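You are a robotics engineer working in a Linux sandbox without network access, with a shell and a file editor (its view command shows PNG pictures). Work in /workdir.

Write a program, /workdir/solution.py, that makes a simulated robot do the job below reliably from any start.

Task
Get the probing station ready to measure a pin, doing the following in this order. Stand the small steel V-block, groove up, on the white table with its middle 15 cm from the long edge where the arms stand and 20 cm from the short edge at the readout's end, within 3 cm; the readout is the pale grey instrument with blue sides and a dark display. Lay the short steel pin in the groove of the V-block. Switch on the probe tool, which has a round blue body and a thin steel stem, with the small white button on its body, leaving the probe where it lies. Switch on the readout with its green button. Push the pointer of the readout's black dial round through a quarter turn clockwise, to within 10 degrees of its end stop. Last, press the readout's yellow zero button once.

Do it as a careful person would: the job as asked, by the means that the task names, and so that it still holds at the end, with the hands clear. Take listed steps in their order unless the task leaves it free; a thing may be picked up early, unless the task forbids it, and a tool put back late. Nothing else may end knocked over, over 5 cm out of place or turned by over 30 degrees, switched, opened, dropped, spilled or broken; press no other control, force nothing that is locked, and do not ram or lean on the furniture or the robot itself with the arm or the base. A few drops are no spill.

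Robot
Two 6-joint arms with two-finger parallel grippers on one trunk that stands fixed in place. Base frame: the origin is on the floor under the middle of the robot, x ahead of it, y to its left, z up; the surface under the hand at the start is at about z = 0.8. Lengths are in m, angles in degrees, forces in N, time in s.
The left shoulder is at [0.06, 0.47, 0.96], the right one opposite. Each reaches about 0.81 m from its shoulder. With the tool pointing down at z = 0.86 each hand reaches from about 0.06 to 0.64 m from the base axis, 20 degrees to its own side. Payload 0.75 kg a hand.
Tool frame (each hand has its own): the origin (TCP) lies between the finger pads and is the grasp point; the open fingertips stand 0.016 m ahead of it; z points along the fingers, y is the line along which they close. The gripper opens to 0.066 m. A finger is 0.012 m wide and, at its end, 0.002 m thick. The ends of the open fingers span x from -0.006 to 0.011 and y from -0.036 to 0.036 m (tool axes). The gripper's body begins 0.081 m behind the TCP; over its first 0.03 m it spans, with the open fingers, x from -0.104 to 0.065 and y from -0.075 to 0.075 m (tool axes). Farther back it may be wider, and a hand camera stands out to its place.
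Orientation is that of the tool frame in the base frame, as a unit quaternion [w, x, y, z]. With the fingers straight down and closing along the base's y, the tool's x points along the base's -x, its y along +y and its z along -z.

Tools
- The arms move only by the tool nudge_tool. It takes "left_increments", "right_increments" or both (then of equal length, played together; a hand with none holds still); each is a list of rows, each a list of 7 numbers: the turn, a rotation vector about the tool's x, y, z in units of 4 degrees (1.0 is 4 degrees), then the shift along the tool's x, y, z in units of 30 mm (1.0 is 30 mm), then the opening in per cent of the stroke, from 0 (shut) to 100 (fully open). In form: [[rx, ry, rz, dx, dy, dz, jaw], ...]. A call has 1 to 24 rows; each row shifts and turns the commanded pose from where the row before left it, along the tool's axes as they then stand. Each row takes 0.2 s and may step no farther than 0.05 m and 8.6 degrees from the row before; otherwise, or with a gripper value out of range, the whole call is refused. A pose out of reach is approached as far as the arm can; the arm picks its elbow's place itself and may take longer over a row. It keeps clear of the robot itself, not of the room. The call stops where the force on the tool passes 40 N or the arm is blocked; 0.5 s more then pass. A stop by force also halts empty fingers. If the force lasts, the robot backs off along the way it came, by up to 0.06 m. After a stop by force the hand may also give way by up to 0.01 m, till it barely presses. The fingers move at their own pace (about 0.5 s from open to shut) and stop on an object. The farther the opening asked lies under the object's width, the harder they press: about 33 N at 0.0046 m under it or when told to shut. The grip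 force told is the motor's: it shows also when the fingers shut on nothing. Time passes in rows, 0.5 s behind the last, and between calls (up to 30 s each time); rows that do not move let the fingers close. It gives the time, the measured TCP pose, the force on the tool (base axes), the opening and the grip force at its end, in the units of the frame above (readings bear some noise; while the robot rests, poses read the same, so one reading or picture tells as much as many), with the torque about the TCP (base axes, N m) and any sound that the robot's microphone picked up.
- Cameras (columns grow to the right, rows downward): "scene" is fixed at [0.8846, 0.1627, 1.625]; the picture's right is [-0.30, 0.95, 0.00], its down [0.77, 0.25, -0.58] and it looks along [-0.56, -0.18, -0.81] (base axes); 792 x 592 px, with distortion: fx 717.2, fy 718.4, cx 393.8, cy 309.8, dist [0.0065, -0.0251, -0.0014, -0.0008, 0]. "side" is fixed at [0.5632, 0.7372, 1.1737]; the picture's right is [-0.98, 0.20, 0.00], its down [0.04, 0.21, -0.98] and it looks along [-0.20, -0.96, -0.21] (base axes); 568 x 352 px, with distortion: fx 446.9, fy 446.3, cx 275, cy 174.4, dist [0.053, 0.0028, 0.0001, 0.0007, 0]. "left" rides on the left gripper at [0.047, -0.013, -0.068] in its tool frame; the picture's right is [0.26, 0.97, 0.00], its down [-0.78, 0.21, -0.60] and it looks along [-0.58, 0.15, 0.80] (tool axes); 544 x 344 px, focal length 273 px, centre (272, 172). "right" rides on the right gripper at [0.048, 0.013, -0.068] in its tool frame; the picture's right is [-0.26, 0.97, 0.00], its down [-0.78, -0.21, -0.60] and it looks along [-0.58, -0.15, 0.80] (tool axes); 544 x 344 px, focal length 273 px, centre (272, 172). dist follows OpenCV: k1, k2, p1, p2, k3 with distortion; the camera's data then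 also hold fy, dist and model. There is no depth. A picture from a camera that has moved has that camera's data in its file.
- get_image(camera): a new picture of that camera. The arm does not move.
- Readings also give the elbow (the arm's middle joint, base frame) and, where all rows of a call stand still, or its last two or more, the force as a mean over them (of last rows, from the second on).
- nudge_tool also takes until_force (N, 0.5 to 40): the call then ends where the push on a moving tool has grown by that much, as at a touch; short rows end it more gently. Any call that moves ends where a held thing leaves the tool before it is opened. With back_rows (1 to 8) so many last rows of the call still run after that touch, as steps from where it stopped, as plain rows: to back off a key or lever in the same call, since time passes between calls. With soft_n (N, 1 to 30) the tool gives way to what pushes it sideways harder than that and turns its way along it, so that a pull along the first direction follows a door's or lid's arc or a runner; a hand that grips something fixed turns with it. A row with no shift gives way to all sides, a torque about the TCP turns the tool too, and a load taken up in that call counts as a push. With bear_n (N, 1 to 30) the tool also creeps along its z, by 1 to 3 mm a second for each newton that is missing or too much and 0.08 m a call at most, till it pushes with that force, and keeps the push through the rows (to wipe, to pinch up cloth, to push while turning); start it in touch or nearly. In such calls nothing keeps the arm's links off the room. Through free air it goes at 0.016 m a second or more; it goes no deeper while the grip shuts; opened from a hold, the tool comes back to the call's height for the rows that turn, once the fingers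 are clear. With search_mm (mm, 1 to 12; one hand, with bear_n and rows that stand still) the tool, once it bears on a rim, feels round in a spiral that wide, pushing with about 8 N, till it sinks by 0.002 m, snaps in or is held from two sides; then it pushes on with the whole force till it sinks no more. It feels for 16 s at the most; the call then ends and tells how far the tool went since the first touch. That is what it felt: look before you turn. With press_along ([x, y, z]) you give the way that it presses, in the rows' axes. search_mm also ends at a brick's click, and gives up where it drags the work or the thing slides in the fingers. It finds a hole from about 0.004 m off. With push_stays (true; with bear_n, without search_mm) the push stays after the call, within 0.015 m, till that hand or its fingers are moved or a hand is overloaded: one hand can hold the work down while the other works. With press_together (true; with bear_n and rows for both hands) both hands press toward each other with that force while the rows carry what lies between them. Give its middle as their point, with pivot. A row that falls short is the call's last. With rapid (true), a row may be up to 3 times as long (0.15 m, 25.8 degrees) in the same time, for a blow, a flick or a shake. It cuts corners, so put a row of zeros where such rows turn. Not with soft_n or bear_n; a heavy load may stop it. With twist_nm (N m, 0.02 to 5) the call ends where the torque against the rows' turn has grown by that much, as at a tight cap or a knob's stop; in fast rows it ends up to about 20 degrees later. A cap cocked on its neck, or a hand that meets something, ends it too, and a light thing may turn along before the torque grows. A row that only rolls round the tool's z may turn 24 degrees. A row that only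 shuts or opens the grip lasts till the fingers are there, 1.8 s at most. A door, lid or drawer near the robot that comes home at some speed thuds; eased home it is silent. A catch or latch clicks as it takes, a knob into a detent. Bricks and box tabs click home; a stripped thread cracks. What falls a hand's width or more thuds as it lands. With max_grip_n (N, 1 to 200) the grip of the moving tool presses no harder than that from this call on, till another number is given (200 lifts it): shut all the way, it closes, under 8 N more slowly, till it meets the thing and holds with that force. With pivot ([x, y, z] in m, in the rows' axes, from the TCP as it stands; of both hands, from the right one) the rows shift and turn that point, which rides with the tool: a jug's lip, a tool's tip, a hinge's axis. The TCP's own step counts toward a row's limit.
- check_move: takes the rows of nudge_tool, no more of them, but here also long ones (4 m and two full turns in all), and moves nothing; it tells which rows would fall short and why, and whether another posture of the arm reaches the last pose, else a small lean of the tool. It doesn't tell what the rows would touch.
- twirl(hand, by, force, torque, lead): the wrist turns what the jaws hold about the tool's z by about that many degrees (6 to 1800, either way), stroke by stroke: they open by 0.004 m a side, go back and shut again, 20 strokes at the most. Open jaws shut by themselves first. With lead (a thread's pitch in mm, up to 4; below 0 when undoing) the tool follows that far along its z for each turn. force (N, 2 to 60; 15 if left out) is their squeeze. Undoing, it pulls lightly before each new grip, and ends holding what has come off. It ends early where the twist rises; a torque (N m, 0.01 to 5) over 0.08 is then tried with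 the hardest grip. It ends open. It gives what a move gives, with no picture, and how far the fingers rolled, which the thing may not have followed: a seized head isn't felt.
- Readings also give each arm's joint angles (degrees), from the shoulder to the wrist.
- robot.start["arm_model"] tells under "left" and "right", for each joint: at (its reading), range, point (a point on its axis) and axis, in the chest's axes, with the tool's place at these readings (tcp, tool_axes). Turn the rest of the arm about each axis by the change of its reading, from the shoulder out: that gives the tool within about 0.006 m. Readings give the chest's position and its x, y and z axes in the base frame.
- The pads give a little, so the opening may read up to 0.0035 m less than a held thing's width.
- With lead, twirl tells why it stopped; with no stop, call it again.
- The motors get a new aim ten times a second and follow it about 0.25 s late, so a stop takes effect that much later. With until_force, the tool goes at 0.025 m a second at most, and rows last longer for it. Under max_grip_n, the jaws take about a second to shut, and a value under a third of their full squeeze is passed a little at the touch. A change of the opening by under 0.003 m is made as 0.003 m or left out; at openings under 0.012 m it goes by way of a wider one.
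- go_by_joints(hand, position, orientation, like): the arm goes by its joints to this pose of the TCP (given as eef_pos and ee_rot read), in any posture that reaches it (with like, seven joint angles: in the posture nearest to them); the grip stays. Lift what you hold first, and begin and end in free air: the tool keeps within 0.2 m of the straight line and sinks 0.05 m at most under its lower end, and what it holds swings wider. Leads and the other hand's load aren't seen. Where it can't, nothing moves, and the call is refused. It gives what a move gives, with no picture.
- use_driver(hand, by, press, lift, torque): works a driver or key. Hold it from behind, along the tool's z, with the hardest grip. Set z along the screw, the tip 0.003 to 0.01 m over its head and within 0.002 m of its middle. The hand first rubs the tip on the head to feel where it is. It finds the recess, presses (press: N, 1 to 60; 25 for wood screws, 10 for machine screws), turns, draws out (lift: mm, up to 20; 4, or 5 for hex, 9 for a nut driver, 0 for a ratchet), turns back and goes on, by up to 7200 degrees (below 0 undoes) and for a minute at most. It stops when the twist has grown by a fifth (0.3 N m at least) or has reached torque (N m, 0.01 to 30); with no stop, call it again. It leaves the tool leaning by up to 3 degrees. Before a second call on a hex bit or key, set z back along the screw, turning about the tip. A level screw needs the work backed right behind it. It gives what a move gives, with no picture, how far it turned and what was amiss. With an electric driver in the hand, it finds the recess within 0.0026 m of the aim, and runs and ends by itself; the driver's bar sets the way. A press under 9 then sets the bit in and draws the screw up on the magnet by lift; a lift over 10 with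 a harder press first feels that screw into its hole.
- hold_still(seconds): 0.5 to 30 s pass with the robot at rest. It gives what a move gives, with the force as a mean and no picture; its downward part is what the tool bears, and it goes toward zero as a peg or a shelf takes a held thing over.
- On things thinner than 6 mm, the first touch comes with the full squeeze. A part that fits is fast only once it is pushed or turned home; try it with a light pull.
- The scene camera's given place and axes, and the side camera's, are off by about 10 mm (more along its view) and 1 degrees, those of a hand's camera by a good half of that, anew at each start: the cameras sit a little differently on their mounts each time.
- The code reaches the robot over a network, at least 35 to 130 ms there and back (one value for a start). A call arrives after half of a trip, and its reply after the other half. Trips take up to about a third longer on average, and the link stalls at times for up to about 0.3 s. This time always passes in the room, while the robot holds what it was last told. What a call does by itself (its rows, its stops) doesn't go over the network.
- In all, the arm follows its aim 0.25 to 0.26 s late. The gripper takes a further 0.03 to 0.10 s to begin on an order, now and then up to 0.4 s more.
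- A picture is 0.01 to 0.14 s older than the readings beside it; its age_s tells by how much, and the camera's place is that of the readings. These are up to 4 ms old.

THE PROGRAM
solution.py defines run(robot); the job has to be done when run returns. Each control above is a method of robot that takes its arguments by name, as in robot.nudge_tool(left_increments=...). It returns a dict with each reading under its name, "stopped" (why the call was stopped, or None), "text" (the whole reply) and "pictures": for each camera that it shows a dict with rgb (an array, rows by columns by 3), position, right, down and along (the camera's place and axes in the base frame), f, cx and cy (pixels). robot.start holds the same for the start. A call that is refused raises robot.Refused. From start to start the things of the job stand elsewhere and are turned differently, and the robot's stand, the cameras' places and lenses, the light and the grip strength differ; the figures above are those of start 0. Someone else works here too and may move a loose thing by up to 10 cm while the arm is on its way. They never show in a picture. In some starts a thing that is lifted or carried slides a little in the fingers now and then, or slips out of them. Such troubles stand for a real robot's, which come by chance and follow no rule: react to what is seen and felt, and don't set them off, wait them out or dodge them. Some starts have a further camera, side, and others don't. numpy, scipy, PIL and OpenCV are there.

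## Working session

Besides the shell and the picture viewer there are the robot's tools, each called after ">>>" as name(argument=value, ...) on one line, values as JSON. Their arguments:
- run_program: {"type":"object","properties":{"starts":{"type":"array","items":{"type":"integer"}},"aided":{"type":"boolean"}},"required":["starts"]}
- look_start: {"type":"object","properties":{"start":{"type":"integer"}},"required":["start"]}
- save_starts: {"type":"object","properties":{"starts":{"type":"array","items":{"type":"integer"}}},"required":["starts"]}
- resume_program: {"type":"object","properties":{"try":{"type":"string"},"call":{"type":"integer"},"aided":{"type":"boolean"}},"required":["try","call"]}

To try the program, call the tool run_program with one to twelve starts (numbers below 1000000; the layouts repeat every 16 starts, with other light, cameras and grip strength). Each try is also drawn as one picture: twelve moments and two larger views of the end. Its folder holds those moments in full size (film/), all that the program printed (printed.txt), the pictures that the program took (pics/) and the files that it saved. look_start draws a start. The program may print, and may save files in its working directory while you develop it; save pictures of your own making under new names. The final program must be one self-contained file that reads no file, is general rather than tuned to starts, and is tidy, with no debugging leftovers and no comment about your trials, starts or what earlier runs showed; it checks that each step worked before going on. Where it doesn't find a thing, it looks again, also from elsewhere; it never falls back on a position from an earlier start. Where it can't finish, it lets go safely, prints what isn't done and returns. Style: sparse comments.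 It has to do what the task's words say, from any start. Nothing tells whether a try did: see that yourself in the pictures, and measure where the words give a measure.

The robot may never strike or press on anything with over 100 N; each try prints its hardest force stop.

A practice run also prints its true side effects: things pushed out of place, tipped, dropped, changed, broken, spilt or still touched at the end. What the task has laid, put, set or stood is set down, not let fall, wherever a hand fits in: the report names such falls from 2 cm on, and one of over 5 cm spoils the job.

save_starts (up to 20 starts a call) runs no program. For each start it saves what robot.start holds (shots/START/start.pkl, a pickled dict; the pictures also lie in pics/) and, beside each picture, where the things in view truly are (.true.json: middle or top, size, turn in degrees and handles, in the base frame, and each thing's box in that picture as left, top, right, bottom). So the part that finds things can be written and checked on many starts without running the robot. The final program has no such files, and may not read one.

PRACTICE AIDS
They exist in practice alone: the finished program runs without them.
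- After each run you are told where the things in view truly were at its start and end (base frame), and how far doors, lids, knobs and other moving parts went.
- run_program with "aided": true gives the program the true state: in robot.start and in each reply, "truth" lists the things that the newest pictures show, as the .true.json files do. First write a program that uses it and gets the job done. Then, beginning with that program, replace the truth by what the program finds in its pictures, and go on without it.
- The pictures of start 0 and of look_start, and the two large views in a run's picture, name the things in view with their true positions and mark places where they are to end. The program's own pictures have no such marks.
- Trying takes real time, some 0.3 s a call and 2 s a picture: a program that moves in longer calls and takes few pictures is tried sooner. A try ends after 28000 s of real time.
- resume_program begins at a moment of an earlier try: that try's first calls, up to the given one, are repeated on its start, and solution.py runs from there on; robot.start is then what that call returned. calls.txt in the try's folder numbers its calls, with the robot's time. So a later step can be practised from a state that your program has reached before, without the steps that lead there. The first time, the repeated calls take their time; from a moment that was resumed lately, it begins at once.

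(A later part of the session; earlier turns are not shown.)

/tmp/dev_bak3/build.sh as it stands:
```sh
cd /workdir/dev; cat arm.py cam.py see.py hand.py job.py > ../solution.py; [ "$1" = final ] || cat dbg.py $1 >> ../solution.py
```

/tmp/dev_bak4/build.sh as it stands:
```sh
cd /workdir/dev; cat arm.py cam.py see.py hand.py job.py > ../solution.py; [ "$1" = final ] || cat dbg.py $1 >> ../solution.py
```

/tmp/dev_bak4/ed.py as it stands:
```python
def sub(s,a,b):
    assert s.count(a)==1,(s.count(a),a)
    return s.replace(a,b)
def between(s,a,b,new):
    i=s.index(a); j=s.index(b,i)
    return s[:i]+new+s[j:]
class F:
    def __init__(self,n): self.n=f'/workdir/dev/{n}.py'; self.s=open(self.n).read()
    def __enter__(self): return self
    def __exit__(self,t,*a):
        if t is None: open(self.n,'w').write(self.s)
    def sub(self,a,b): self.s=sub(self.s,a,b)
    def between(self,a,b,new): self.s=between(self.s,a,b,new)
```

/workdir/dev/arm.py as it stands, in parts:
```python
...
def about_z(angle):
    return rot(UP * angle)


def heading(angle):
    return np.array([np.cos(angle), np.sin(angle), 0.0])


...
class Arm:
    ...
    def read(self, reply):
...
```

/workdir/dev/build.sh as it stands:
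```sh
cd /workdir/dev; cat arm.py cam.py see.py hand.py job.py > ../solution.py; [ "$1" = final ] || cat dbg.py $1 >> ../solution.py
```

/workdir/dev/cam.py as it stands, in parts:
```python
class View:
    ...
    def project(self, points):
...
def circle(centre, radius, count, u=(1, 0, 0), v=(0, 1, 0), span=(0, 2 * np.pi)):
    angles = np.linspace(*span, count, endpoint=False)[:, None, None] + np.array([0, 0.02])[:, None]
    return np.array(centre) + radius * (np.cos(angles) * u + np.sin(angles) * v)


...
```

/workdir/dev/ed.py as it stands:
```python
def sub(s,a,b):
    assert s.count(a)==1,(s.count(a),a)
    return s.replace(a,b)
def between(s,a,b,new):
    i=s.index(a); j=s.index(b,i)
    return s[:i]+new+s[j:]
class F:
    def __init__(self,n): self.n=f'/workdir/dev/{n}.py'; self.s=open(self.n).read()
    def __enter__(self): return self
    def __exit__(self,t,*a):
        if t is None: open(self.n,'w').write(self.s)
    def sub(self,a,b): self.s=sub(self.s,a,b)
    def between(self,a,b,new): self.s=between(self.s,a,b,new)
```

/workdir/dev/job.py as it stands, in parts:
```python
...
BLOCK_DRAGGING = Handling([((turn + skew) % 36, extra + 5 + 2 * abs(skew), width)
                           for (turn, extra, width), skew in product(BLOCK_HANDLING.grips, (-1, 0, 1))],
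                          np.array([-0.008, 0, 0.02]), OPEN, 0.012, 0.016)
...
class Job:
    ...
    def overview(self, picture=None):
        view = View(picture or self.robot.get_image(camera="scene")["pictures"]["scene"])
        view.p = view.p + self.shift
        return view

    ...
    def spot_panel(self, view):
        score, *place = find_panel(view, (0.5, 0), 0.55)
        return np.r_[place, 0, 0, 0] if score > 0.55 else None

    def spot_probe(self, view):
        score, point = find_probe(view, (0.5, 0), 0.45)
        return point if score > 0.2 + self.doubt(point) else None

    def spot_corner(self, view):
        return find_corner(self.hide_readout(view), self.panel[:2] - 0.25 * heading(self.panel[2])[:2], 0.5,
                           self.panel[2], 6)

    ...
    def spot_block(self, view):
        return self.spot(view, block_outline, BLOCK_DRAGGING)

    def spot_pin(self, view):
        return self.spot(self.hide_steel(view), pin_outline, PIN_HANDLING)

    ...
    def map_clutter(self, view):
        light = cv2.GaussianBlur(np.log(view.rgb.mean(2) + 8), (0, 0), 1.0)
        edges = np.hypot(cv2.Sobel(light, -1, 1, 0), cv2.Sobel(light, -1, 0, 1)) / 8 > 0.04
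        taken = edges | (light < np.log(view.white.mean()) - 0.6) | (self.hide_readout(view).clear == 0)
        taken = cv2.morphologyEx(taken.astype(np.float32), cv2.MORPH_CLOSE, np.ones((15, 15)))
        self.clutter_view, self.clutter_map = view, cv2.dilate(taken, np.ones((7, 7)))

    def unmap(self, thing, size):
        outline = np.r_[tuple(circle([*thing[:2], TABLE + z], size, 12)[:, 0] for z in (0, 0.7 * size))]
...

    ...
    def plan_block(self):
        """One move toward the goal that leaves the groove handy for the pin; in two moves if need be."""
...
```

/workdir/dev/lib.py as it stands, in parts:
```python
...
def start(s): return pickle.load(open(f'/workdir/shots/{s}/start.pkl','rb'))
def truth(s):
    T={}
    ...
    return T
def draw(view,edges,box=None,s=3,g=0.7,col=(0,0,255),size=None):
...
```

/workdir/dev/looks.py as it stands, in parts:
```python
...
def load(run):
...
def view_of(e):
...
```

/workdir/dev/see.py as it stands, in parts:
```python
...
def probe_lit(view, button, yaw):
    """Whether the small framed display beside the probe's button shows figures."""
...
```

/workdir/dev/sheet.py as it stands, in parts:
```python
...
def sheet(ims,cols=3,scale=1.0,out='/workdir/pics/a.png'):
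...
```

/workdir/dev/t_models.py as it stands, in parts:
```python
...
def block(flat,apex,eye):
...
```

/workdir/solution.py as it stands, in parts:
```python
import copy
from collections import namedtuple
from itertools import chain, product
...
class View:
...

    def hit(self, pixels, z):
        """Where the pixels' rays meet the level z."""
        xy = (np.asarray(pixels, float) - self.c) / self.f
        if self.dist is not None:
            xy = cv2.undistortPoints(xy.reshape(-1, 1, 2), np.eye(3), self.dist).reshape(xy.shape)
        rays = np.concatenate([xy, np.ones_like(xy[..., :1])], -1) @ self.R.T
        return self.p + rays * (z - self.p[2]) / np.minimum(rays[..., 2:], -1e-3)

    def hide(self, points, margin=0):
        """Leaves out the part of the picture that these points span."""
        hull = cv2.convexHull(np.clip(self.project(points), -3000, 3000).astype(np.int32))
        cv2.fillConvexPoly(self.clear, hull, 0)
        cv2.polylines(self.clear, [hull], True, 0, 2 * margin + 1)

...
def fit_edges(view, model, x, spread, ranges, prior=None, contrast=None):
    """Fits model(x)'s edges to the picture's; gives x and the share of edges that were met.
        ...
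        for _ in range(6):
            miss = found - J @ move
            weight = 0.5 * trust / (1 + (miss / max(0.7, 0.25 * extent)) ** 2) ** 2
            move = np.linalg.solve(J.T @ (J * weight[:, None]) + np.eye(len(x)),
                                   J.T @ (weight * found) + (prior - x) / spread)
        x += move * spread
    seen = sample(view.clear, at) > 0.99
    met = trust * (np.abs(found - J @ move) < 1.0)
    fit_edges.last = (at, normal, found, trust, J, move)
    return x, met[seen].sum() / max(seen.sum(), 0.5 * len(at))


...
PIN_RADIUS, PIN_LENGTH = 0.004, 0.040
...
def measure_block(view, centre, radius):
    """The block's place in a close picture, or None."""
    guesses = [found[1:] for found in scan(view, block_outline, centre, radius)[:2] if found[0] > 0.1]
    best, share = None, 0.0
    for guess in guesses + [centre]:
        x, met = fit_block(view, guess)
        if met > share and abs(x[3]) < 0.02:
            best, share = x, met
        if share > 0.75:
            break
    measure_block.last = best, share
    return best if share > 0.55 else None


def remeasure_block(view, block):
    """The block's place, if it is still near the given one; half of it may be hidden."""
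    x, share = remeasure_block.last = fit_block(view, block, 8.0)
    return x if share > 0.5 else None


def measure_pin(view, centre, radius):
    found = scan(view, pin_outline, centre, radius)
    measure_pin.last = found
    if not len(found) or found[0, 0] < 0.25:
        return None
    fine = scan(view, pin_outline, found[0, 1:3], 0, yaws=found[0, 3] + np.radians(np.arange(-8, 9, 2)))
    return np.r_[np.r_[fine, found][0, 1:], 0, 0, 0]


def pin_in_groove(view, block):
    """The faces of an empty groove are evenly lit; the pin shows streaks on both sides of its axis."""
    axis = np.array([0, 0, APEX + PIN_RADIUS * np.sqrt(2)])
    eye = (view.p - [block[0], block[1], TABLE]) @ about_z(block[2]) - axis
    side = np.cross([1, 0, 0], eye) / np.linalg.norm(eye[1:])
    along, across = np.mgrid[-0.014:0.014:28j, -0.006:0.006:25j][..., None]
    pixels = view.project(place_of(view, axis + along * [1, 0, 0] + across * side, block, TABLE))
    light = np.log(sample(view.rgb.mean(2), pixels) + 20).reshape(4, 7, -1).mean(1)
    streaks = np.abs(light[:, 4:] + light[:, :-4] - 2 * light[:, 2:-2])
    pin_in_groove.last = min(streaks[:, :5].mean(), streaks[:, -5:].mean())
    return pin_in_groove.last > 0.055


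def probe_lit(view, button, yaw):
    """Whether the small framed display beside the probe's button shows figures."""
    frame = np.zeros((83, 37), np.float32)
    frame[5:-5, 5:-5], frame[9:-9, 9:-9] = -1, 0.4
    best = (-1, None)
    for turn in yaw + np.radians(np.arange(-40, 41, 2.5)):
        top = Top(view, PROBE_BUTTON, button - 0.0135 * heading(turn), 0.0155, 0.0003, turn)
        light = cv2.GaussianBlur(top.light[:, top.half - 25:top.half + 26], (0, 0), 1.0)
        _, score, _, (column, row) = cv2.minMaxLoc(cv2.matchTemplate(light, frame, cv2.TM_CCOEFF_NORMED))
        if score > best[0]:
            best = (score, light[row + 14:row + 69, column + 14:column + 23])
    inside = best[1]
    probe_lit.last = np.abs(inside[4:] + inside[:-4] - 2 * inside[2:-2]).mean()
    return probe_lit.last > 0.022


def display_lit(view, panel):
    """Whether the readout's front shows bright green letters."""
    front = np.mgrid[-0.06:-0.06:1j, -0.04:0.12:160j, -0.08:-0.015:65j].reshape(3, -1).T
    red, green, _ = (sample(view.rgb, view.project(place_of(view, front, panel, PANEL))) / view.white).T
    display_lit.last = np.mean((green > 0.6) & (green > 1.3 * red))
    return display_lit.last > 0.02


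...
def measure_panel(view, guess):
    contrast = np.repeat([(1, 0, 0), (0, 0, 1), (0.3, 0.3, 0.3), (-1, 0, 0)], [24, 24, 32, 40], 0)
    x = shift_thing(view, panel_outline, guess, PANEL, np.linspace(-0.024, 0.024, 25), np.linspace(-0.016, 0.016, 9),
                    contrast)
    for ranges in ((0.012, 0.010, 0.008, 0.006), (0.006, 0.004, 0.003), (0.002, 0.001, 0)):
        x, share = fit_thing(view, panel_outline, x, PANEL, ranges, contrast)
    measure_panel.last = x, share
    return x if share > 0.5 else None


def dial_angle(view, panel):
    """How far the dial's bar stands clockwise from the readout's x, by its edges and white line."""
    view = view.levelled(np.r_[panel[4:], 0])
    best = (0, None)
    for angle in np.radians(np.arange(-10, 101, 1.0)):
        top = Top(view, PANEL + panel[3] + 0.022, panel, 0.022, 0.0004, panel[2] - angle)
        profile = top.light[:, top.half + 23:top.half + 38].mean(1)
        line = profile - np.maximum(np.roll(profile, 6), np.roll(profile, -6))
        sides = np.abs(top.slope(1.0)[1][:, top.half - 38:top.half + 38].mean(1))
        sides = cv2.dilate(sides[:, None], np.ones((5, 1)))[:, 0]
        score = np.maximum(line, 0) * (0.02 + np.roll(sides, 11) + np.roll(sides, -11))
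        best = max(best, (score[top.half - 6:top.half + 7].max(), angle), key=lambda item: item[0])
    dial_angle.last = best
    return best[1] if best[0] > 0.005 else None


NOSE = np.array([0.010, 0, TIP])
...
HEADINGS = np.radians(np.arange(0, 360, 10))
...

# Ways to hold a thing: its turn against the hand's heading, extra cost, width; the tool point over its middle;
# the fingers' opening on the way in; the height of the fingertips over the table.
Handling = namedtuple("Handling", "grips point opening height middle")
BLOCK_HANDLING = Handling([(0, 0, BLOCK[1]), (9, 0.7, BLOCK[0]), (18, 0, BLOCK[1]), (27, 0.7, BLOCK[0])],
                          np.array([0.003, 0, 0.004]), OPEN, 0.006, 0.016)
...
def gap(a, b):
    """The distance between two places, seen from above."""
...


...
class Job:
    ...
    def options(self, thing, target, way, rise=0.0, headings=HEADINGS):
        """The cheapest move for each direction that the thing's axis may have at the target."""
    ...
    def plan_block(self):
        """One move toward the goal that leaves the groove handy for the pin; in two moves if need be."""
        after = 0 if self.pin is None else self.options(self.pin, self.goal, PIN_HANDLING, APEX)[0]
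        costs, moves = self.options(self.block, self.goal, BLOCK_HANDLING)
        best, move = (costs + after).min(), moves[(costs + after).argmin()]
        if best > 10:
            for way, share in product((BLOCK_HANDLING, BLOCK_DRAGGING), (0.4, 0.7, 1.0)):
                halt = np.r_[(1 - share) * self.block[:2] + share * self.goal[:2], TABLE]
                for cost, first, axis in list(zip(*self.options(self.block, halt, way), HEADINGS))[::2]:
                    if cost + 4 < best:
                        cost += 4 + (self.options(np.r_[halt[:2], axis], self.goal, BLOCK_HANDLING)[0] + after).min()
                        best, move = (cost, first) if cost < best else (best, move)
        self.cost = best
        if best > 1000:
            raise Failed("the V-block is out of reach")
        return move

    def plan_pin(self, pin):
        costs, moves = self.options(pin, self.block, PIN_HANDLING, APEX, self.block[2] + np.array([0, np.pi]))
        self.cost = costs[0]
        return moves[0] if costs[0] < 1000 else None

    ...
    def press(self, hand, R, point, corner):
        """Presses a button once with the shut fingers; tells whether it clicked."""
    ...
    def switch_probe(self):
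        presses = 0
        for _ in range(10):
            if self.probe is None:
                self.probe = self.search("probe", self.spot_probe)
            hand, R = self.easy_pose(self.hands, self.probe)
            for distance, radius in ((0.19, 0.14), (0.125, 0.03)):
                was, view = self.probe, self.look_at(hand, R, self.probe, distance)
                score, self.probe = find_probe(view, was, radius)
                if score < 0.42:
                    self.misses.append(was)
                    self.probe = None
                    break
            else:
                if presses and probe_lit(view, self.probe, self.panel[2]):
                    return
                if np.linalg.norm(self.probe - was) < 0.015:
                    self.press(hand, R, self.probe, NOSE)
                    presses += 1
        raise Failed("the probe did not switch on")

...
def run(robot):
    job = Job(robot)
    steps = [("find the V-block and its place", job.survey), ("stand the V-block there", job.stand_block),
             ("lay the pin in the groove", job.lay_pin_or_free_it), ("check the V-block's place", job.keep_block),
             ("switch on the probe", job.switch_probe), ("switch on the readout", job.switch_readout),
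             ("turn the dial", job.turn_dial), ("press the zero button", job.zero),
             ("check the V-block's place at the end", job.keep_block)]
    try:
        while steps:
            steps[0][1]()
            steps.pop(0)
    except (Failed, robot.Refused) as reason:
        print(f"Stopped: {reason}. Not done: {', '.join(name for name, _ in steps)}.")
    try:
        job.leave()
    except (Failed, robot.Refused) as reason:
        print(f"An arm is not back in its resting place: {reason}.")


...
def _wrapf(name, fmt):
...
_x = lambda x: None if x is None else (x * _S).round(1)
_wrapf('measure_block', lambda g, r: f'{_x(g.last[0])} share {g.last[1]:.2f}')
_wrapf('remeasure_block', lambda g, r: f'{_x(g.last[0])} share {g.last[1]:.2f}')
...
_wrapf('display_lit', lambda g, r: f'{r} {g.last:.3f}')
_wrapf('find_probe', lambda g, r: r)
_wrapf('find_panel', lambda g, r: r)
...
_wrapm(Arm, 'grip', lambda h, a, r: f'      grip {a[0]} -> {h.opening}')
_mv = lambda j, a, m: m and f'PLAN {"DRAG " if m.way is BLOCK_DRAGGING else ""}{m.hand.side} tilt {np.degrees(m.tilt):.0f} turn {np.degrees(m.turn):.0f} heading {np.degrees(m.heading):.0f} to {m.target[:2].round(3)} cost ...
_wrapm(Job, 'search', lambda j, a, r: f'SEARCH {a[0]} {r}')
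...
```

```bash
cd /workdir && export OMP_NUM_THREADS=1 && cat > dev/t_plan.py <<'E'
exec(open('/workdir/dev/lib.py').read())
import time
class Rb:
    def __init__(s,n): s.start=start(n)
for s in eval(sys.argv[1]):
    j=Job(Rb(s)); pic=j.robot.start['pictures']['scene']; T=truth(s)
    j.panel=j.spot_panel(j.overview(pic)); c,yaw,_=j.spot_corner(j.overview(pic))
    d=np.array(T['readout mode dial']['centre']); ct=d+about_z(round(yaw/(np.pi/4))*np.pi/4)@[0.23-0.652,0.28-0.078,0]; ct[2]=0.8
    j.shift=ct-c; j.panel[:2]+=j.shift[:2]; j.goal=ct+about_z(yaw)@[0.15,-0.2,0]
    j.map_clutter(j.overview(pic))
    j.block=j.spot_block(j.overview(pic)); j.probe=j.spot_probe(j.overview(pic))
    if j.block is None: print(s,'block not seen'); continue
    j.pin=j.spot_pin(j.overview(pic)); j.unmap(j.block,0.05)
    if j.pin is not None: j.unmap(j.pin,0.03)
    t0=time.time(); m=j.plan_block(); D=np.degrees
    out=f"{s} blk {((j.block[:2]-T['vee block']['centre'][:2])*1000).round()} pin {j.pin is not None and 'steel dowel pin' in T and ((j.pin[:2]-T['steel dowel pin']['centre'][:2])*1000).round()} | "
    out+=f"{m.hand.side} t{D(m.tilt):.0f} turn{D(m.turn):.0f} h{D(m.heading):.0f} c{j.cost:.1f} | moved:"
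    b=j.block.copy()
    if len(sys.argv)>2:
      for a in range(0,360,45):
        j.block=b+np.r_[0.09*heading(np.radians(a)),0,0,0]
        try: m=j.plan_block(); out+=f" {'D' if m.way is BLOCK_DRAGGING else ''}{j.cost:.0f}"
        except Failed: out+=' --'
    print(out,flush=True)
E
(python3 dev/t_plan.py 'range(0,8)' m > /tmp/p1 &  python3 dev/t_plan.py 'range(8,16)' m > /tmp/p2; wait; cat /tmp/p1 /tmp/p2)
```

```text
0 blk [ 5. 12.] pin [ 4. 10.] | right t32 turn0 h60 c5.1 | moved: 5 6 5 4 5 6 6 5
1 blk [ 4. 12.] pin [ 7. 14.] | right t20 turn180 h60 c7.1 | moved: 10 9 7 7 9 7 7 7
2 blk [-1. -1.] pin [-2. -0.] | left t36 turn270 h350 c6.2 | moved: D25 14 11 4 4 5 5 10
3 blk [-1. -2.] pin [-10.  -0.] | right t32 turn0 h70 c5.7 | moved: 6 5 5 5 10 7 6 6
4 blk [-3. -9.] pin [-2. -4.] | right t32 turn0 h60 c3.0 | moved: 3 3 3 5 7 7 4 5
5 blk [11.  5.] pin [11.  1.] | left t40 turn180 h260 c15.8 | moved: D29 23 21 20 10 16 D24 --
6 blk [ 8. -2.] pin [ 7. -6.] | right t32 turn0 h70 c6.8 | moved: 7 7 7 7 7 8 7 9
7 blk [3. 7.] pin [3. 6.] | right t48 turn0 h50 c35.8 | moved: -- -- 32 27 24 45 29 D54
8 blk [-1. -1.] pin [-2.  1.] | left t24 turn180 h310 c4.9 | moved: 7 10 6 4 4 5 6 6
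9 blk [8. 6.] pin [5. 4.] | right t32 turn0 h60 c6.2 | moved: 7 11 8 6 6 6 7 6
10 blk [7. 1.] pin [5. 2.] | left t40 turn270 h0 c4.2 | moved: 7 4 2 7 11 10 8 7
11 blk [-1.  5.] pin [-1.  7.] | left t36 turn180 h300 c5.1 | moved: 13 15 6 4 4 5 5 6
12 blk [-9. 15.] pin [-6.  7.] | right t48 turn0 h60 c5.4 | moved: 11 5 3 3 7 7 8 5
13 blk [  8. -19.] pin [  1. -14.] | right t44 turn270 h60 c3.2 | moved: 3 3 2 4 3 9 5 3
14 blk [-3. -7.] pin [-7. -2.] | right t32 turn0 h70 c6.1 | moved: 6 6 6 7 7 9 7 7
15 blk [10. -3.] pin [ 7. -2.] | left t24 turn180 h310 c6.9 | moved: 8 8 6 6 8 9 8 8
```

```bash
cd /workdir && for k in probe_lit display_lit pin_in_groove; do echo "$k: $(grep -h "$k" runs/01[6-9]*/trace.txt runs/02*/trace.txt | awk '{print $4}' | sort -n | head -60 | uniq -c | awk '{printf "%s(x%s) ",$2,$1}')"; done; grep -H probe_lit runs/01[6-9]*/trace.txt runs/02*/trace.txt | sort -k5 -n | head -8; python3 -m pyflakes --version; python3 - <<'E'
import re,collections
s=''.join(open(f'/workdir/dev/{n}.py').read() for n in ('arm','cam','see','hand','job'))
names=set(re.findall(r'def (\w+)',s))|set(re.findall(r'\b([A-Z][A-Z_]{2,})\b',s))|set(re.findall(r'self\.(\w+)',s))
print([n for n in names if len(re.findall(r'\b'+n+r'\b',s))<2]); print([l for l in s.split('\n') if len(l)>120]); print(s.count('\n'))
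E
```

```text
probe_lit: 0.029(x1) 0.036(x1) 0.042(x1) 0.043(x1) 0.045(x1) 0.046(x2) 0.050(x2) 0.051(x1) 0.054(x1) 0.055(x1) 0.057(x1) 0.059(x1) 0.066(x1) 0.068(x1) 0.070(x1) 0.071(x1) 0.076(x1) 0.078(x1) 0.080(x1) 0.087(x1) 0.089(x1) 0.094(x1) 0.096(x1) 0.110(x1) 0.113(x1) 0.114(x1) 0.116(x1) 0.118(x1) 0.123(x2) 0.124(x1) 0.134(x1) 0.136(x1) 0.137(x2) 0.141(x1) 0.142(x1) 0.168(x1) 0.175(x2) 0.179(x1) 0.182(x1) 0.199(x1) 0.201(x1) 0.208(x1) 0.211(x1) 0.234(x1) 0.236(x1) 0.269(x1) 
display_lit: 0.121(x1) 0.129(x1) 0.130(x1) 0.153(x1) 0.154(x1) 0.157(x1) 0.159(x1) 0.160(x1) 0.161(x2) 0.163(x1) 0.164(x1) 0.165(x1) 0.167(x1) 0.168(x1) 0.172(x1) 0.177(x2) 0.184(x1) 0.186(x4) 0.189(x1) 0.190(x1) 0.194(x1) 0.198(x1) 0.201(x2) 0.203(x1) 0.204(x1) 0.205(x1) 0.206(x2) 0.210(x1) 0.213(x1) 0.216(x1) 0.221(x1) 0.223(x1) 0.224(x2) 0.230(x1) 0.233(x1) 0.235(x1) 0.237(x1) 0.243(x1) 0.247(x1) 0.253(x1) 0.256(x1) 0.268(x2) 
pin_in_groove: 0.01(x7) 0.02(x53) 
runs/024_start12/trace.txt:    probe_lit #20 True 0.029
runs/022_start54/trace.txt:    probe_lit #12 True 0.036
runs/021_start46/trace.txt:    probe_lit #14 True 0.042
runs/017_start14/trace.txt:    probe_lit #20 True 0.043
runs/022_start66/trace.txt:    probe_lit #14 True 0.045
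runs/022_start49/trace.txt:    probe_lit #16 True 0.046
runs/024_start2/trace.txt:    probe_lit #16 True 0.046
runs/022_start56/trace.txt:    probe_lit #12 True 0.050
['INTER_LINEAR', 'TM_CCORR', 'TCP', 'TM_CCOEFF_NORMED', 'hit', 'MORPH_CLOSE']
['PIN_HANDLING = Handling([(0, 0, 2 * PIN_RADIUS), (18, 0, 2 * PIN_RADIUS)], np.array([0.007, 0, 0.013]), 0.028, 0.0, 0.004)', '            return self.options(self.block, spot, BLOCK_HANDLING)[0].min() + 5 * crowding - 200 * gap(spot, self.released)']
1379
python3.13: No module named pyflakes
```

```bash
cd /workdir && export OMP_NUM_THREADS=1 && cat > dev/t_lcd.py <<'E'
__name__='x'
exec(open('/workdir/dev/looks.py').read())
out=[];ims=[]
for d in sorted(glob.glob('/workdir/runs/01[6-9]_start*')+glob.glob('/workdir/runs/02[0-5]_start*')):
    if d.endswith('024_start3'): continue
    L=pickle.load(open(d+'/log.pkl','rb')); seq=[]
    for i,e in enumerate(L):
        for name,a,r in e.get('calls',[]):
            if name=='find_probe' and a[1]<0.1: seq.append((e,r[1]))
            if name=='probe_lit': yaw=a[1]
    if len(seq)<2: continue
    v=[]
    for e,p in seq[-2:]:
        probe_lit(view_of(e),p,yaw); v.append(round(float(probe_lit.last),3))
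    out.append((v[1],v[0],d.split('/')[-1],seq[-2:],yaw))
out.sort(key=lambda o:o[0]/o[1])
print([o[:3] for o in out[:14]]); print(sorted(o[1] for o in out)[-10:])
for o in out[:6]:
    for e,p in o[3]:
        v=view_of(e); c=v.project(p-0.008*heading(o[4]))
        ims.append(lab(draw(v,circle(p,0.0001,3),(c[0]-50,c[1]-50,100,100),2.5,g=0.9),f'{o[2]} {o[1]} {o[0]}'))
sheet(ims,6,1)
E
python3 dev/t_lcd.py
```

```text
Traceback (most recent call last):
  File "/workdir/dev/t_lcd.py", line 14, in <module>
    probe_lit(view_of(e),p,yaw); v.append(round(float(probe_lit.last),3))
                           ^^^
NameError: name 'yaw' is not defined
```

View /workdir/pics/a.png

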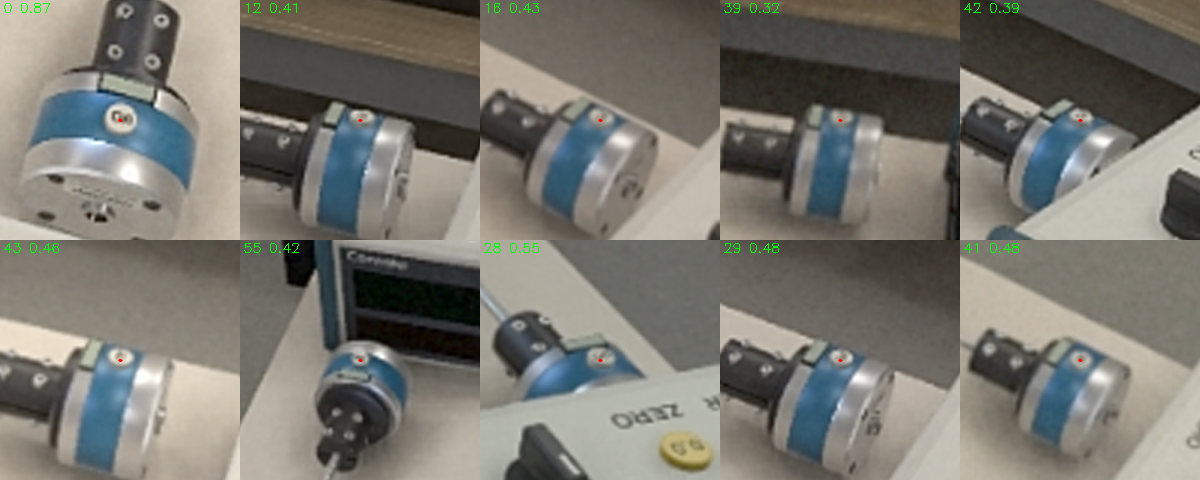

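```bash
cd /workdir && export OMP_NUM_THREADS=1 && sed -i "s/seq=\[\]$/seq=[]; yaw=None/; s/if len(seq)<2: continue/if len(seq)<2 or yaw is None: continue/" dev/t_lcd.py && python3 dev/t_lcd.py
```

```text
[(0.036, 0.008, '022_start54'), (0.045, 0.005, '022_start66'), (0.046, 0.005, '022_start49'), (0.043, 0.004, '017_start14'), (0.051, 0.004, '018_start16'), (0.08, 0.006, '017_start11'), (0.11, 0.008, '022_start59'), (0.029, 0.002, '024_start12'), (0.046, 0.003, '024_start2'), (0.116, 0.007, '018_start15'), (0.05, 0.003, '022_start56'), (0.068, 0.004, '018_start18'), (0.07, 0.004, '020_start35'), (0.054, 0.003, '020_start25')]
[0.005, 0.005, 0.006, 0.006, 0.006, 0.006, 0.007, 0.007, 0.008, 0.008]
```

View /workdir/pics/a.png

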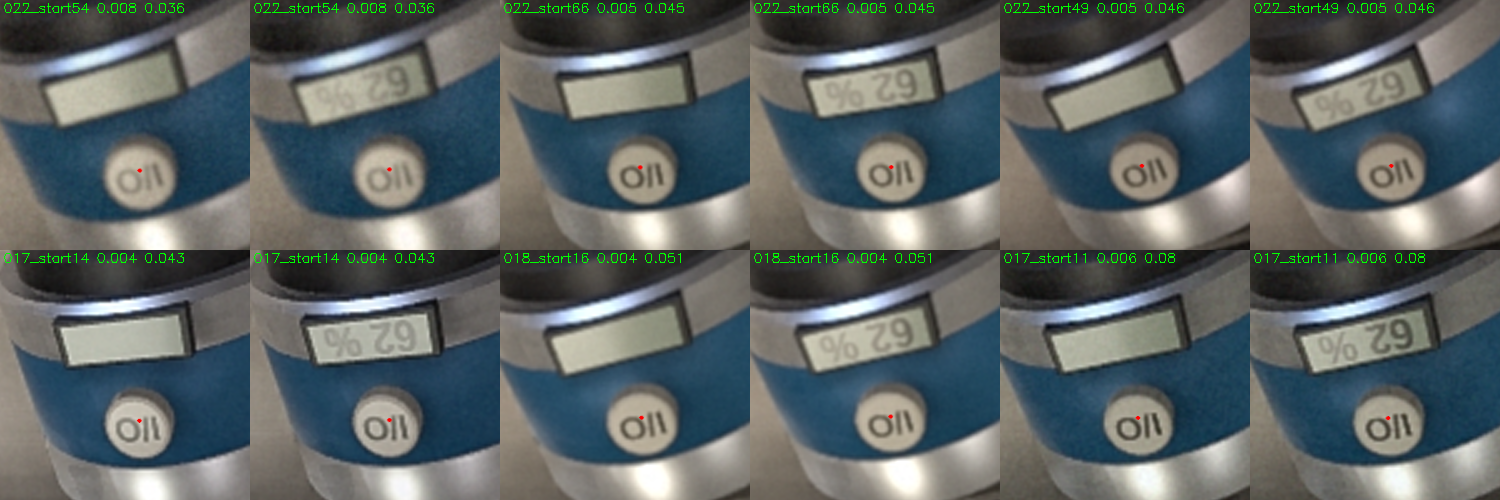

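```bash
cd /workdir && export OMP_NUM_THREADS=1 && cp -r dev /tmp/dev_bak5 && python3 - <<'E'
exec(open('/workdir/dev/ed.py').read())
with F('see') as f:
    f.sub('''def probe_lit(view, button, yaw):
    """Whether the small framed display beside the probe's button shows figures."""''','''def probe_figures(view, button, yaw):
    """How strongly figures show in the small framed display beside the probe's button."""''')
    f.sub('''    probe_lit.last = np.abs(inside[4:] + inside[:-4] - 2 * inside[2:-2]).mean()
    return probe_lit.last > 0.022''','''    return np.abs(inside[4:] + inside[:-4] - 2 * inside[2:-2]).mean()''')
    f.sub("    measure_block.last = best, share\n","")
    f.sub("x, share = remeasure_block.last = fit_block","x, share = fit_block")
    f.sub("    measure_pin.last = found\n","")
    f.sub("""    pin_in_groove.last = min(streaks[:, :5].mean(), streaks[:, -5:].mean())
    return pin_in_groove.last > 0.055""","""    return min(streaks[:, :5].mean(), streaks[:, -5:].mean()) > 0.055""")
    f.sub("""    display_lit.last = np.mean((green > 0.6) & (green > 1.3 * red))
    return display_lit.last > 0.02""","""    return np.mean((green > 0.6) & (green > 1.3 * red)) > 0.02""")
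    f.sub("    measure_panel.last = x, share\n","")
    f.sub("    dial_angle.last = best\n","")
with F('cam') as f:
    f.between("    def hit(self","    def hide(self","")
    f.sub("    fit_edges.last = (at, normal, found, trust, J, move)\n","")
with F('job') as f:
    f.sub("        presses = 0\n","        blank = None\n")
    f.sub("""                if presses and probe_lit(view, self.probe, self.panel[2]):
                    return
                if np.linalg.norm(self.probe - was) < 0.015:
                    self.press(hand, R, self.probe, NOSE)
                    presses += 1
""","""                figures = probe_figures(view, self.probe, self.panel[2])
                if blank is not None and figures > np.clip(2.5 * blank, 0.008, 0.02):
                    return
                if gap(self.probe, was) < 0.015:
                    self.press(hand, R, self.probe, NOSE)
                    blank = figures
""")
    f.sub("        self.cost = best\n","")
    f.sub("        self.cost = costs[0]\n","")
    f.sub("""PIN_HANDLING = Handling([(0, 0, 2 * PIN_RADIUS), (18, 0, 2 * PIN_RADIUS)], np.array([0.007, 0, 0.013]), 0.028, 0.0, 0.004)""",
"""PIN_HANDLING = Handling([(0, 0, 2 * PIN_RADIUS), (18, 0, 2 * PIN_RADIUS)],
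                        np.array([0.007, 0, 0.013]), 0.028, 0.0, PIN_RADIUS)""")
    f.sub("""            return self.options(self.block, spot, BLOCK_HANDLING)[0].min() + 5 * crowding - 200 * gap(spot, self.released)""",
"""            effort = self.options(self.block, spot, BLOCK_HANDLING)[0].min()
            return effort + 5 * crowding - 200 * gap(spot, self.released)""")
    f.sub("""# Ways to hold a thing: its turn against the hand's heading, extra cost, width; the tool point over its middle;
# the fingers' opening on the way in; the height of the fingertips over the table.
""","""# Ways to hold a thing. grips: (turn against the thing's axis as an index of HEADINGS, extra cost, width);
# point: the tool point over its middle; opening: on the way in; height, middle: of the fingertips and of the thing.
""")
    f.sub("""    except (Failed, robot.Refused) as reason:
        print(f"Stopped""","""    except Exception as reason:
        print(f"Stopped""")
    f.sub("""    except (Failed, robot.Refused) as reason:
        print(f"An arm""","""    except Exception as reason:
        print(f"An arm""")
with F('arm') as f:
    f.sub("import copy\n",'''"""Gets the probing station ready: V-block, pin, probe, then the readout's switch, dial and zero button."""
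import copy
''')
with F('dbg') as f:
    f.between("_wrapf('measure_block'","_wrapf('find_probe'","""for _n in ('measure_block', 'remeasure_block', 'measure_pin', 'measure_panel'):
    _wrapf(_n, lambda g, r: f'{_x(r)}')
_wrapf('dial_angle', lambda g, r: f'{None if r is None else round(np.degrees(r))}')
for _n in ('pin_in_groove', 'probe_figures', 'display_lit'):
    _wrapf(_n, lambda g, r: f'{r}')
""")
    f.sub(" cost {j.cost:.1f}'","'")
E
sed -i 's/ c{j.cost:.1f}//; s/{j.cost:.0f}/ok/' dev/t_plan.py; sh dev/build.sh final; python3 -c "import ast;ast.parse(open('solution.py').read())"; grep -n "\.last\|self.cost\|open(\|print(" solution.py; awk 'length>120' solution.py; wc -l solution.py; grep -n '#\|"""' solution.py | cut -c1-150
```

```text
1361:        print(f"Stopped: {reason}. Not done: {', '.join(name for name, _ in steps)}.")
1365:        print(f"An arm is not back in its resting place: {reason}.")
1365 solution.py
1:"""Gets the probing station ready: V-block, pin, probe, then the readout's switch, dial and zero button."""
40:    """Fingers down, leaning toward `yaw` by `tilt`, then rolled about themselves."""
72:        """Joints near q for the pose, and what is left of the distance to it."""
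85:        """The shoulder's angle, elbow up, for places of the wrist."""
93:        """Elbow-up joints for the pose, or None."""
111:    """Moves one arm along joint paths, leading each joint by its friction lag."""
134:        """Reading minus command of each joint while it turns forward, and backward."""
149:        """Commands the joints outright; tells whether the arm went all the way."""
219:        """Goes down through p by small steps till something bears the hand; tells whether it did."""
229:        """Aims at the pose and winds up the soft joints for that force."""
245:    """A picture with its camera."""
274:        """Leaves out the part of the picture that these points span."""
285:        """Pixels to the metre at the point."""
298:    """Edge samples: pairs of a point and one a little farther along."""
310:    """Places in the picture, and normals there."""
318:    """The shift that lays the edges best on steps in the picture; `contrast` as for fit_edges."""
328:    """Fits model(x)'s edges to the picture's; gives x and the share of edges that were met.
331:    """
377:    """A picture redrawn from above on the level z; columns run along `yaw`."""
400:        """Means over a disc and over a ring round each pixel."""
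409:    """Edge samples of the V-block, groove along x, with the normals of the faces that show them."""
447:    """Edge directions (angles doubled), what is not bare table, and what is not steel."""
462:    """What steel_field should look like round a thing at (x, y, yaw, z)."""
480:    """Places (score, x, y, yaw) near the centre where the outline fits the picture, best first."""
505:# The readout's frame: origin under the dial's middle, x toward its back, y toward the green button.
514:    """Score, x, y and yaw of the readout, from its row of green, yellow and black controls."""
537:    """Score and place of a pale button set in a blue band."""
552:    """The table's corner at the readout's end: (point, yaw of the inward normal, whether seen).
555:    """
579:    """Points of a thing at x = (x, y, yaw, dz, rx, ry); rx and ry take up the hand's unread lean."""
598:    """The best of many fits begun round the guess, and its share; `pull` favours the near ones."""
608:    """The block's place in a close picture, or None."""
621:    """The block's place, if it is still near the given one; half of it may be hidden."""
635:    """The faces of an empty groove are evenly lit; the pin shows streaks on both sides of its axis."""
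647:    """How strongly figures show in the small framed display beside the probe's button."""
662:    """Whether the readout's front shows bright green letters."""
688:    """How far the dial's bar stands clockwise from the readout's x, by its edges and white line."""
710:    """An arm with its camera."""
720:        """Finds the camera's true mount from the outline of the open fingers."""
747:        """The position, drawn in toward the shoulder as far as the arm needs."""
757:        """Where the camera has the point in the upper half of its picture, clear of the fingers."""
767:# Ways to hold a thing. grips: (turn against the thing's axis as an index of HEADINGS, extra cost, width);
768:# point: the tool point over its middle; opening: on the way in; height, middle: of the fingertips and of the thing.
781:    """The TCP that has the tool point over the point, and the lowest fingertip corner at the height."""
788:    """The distance between two places, seen from above."""
793:    """A cost that grows as the arm nears full stretch."""
810:    # Moving about
824:        """Takes the empty hand to a pose, from above unless it is near already."""
838:    # Finding things
846:        """Wide pictures, one after another: the fixed camera's with the arms aside, then the hands'."""
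869:        """Leaves out what could be taken for the pin: the block and the probe's stem."""
877:        """Grows each time that a close look finds nothing at the place."""
905:        """Finds the readout and the table's corner, and from them the block's place."""
934:    # Planning
948:        """Whether something may stand there: the table is hidden both behind a point and under it."""
958:        """The cost of standing over the point, for each heading and tilt."""
970:        """The cheapest move for each direction that the thing's axis may have at the target."""
991:        """The hand and attitude that get to the point with the least stretch and lean."""
996:        """One move toward the goal that leaves the groove handy for the pin; in two moves if need be."""
1015:    # Carrying
1021:        """Looks at a thing on the table from that far off."""
1028:        """Closes in on a thing, looking twice; gives its place and whether the hand is ready to take it."""
1043:        """Moves a held thing; tells whether it is still held."""
1054:        """The place of a thing that was in the fingers."""
1059:        """Carries the block; where the arm is too far out to lift it, slides it."""
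1087:        """Measures the block from close by; gives the picture if the block was there."""
1094:        """Whether the block is in its place, and turned so that a hand can bring the pin."""
1098:        """Each arm reads places a little differently, so the one that measured the table is the judge."""
1125:        """Lays the held pin in the groove, or back on the table if the block is no longer in its place."""
1188:        """A pin that has fallen against the block is neither seen nor gripped, so the block then goes aside."""
1206:        """Checks from afar that the block has stayed in its place, and puts things right if it has not."""
1214:    # Controls
1217:        """Presses a button once with the shut fingers; tells whether it clicked."""
1255:        """Picks the hand and its attitude: fingers low and flat, the camera over them."""
1270:        """Measures the readout anew, with the shut fingers near a control; gives the picture."""
1302:        """Pushes the tail of the pointer round with the flat of the right finger, as hard as it takes."""
```

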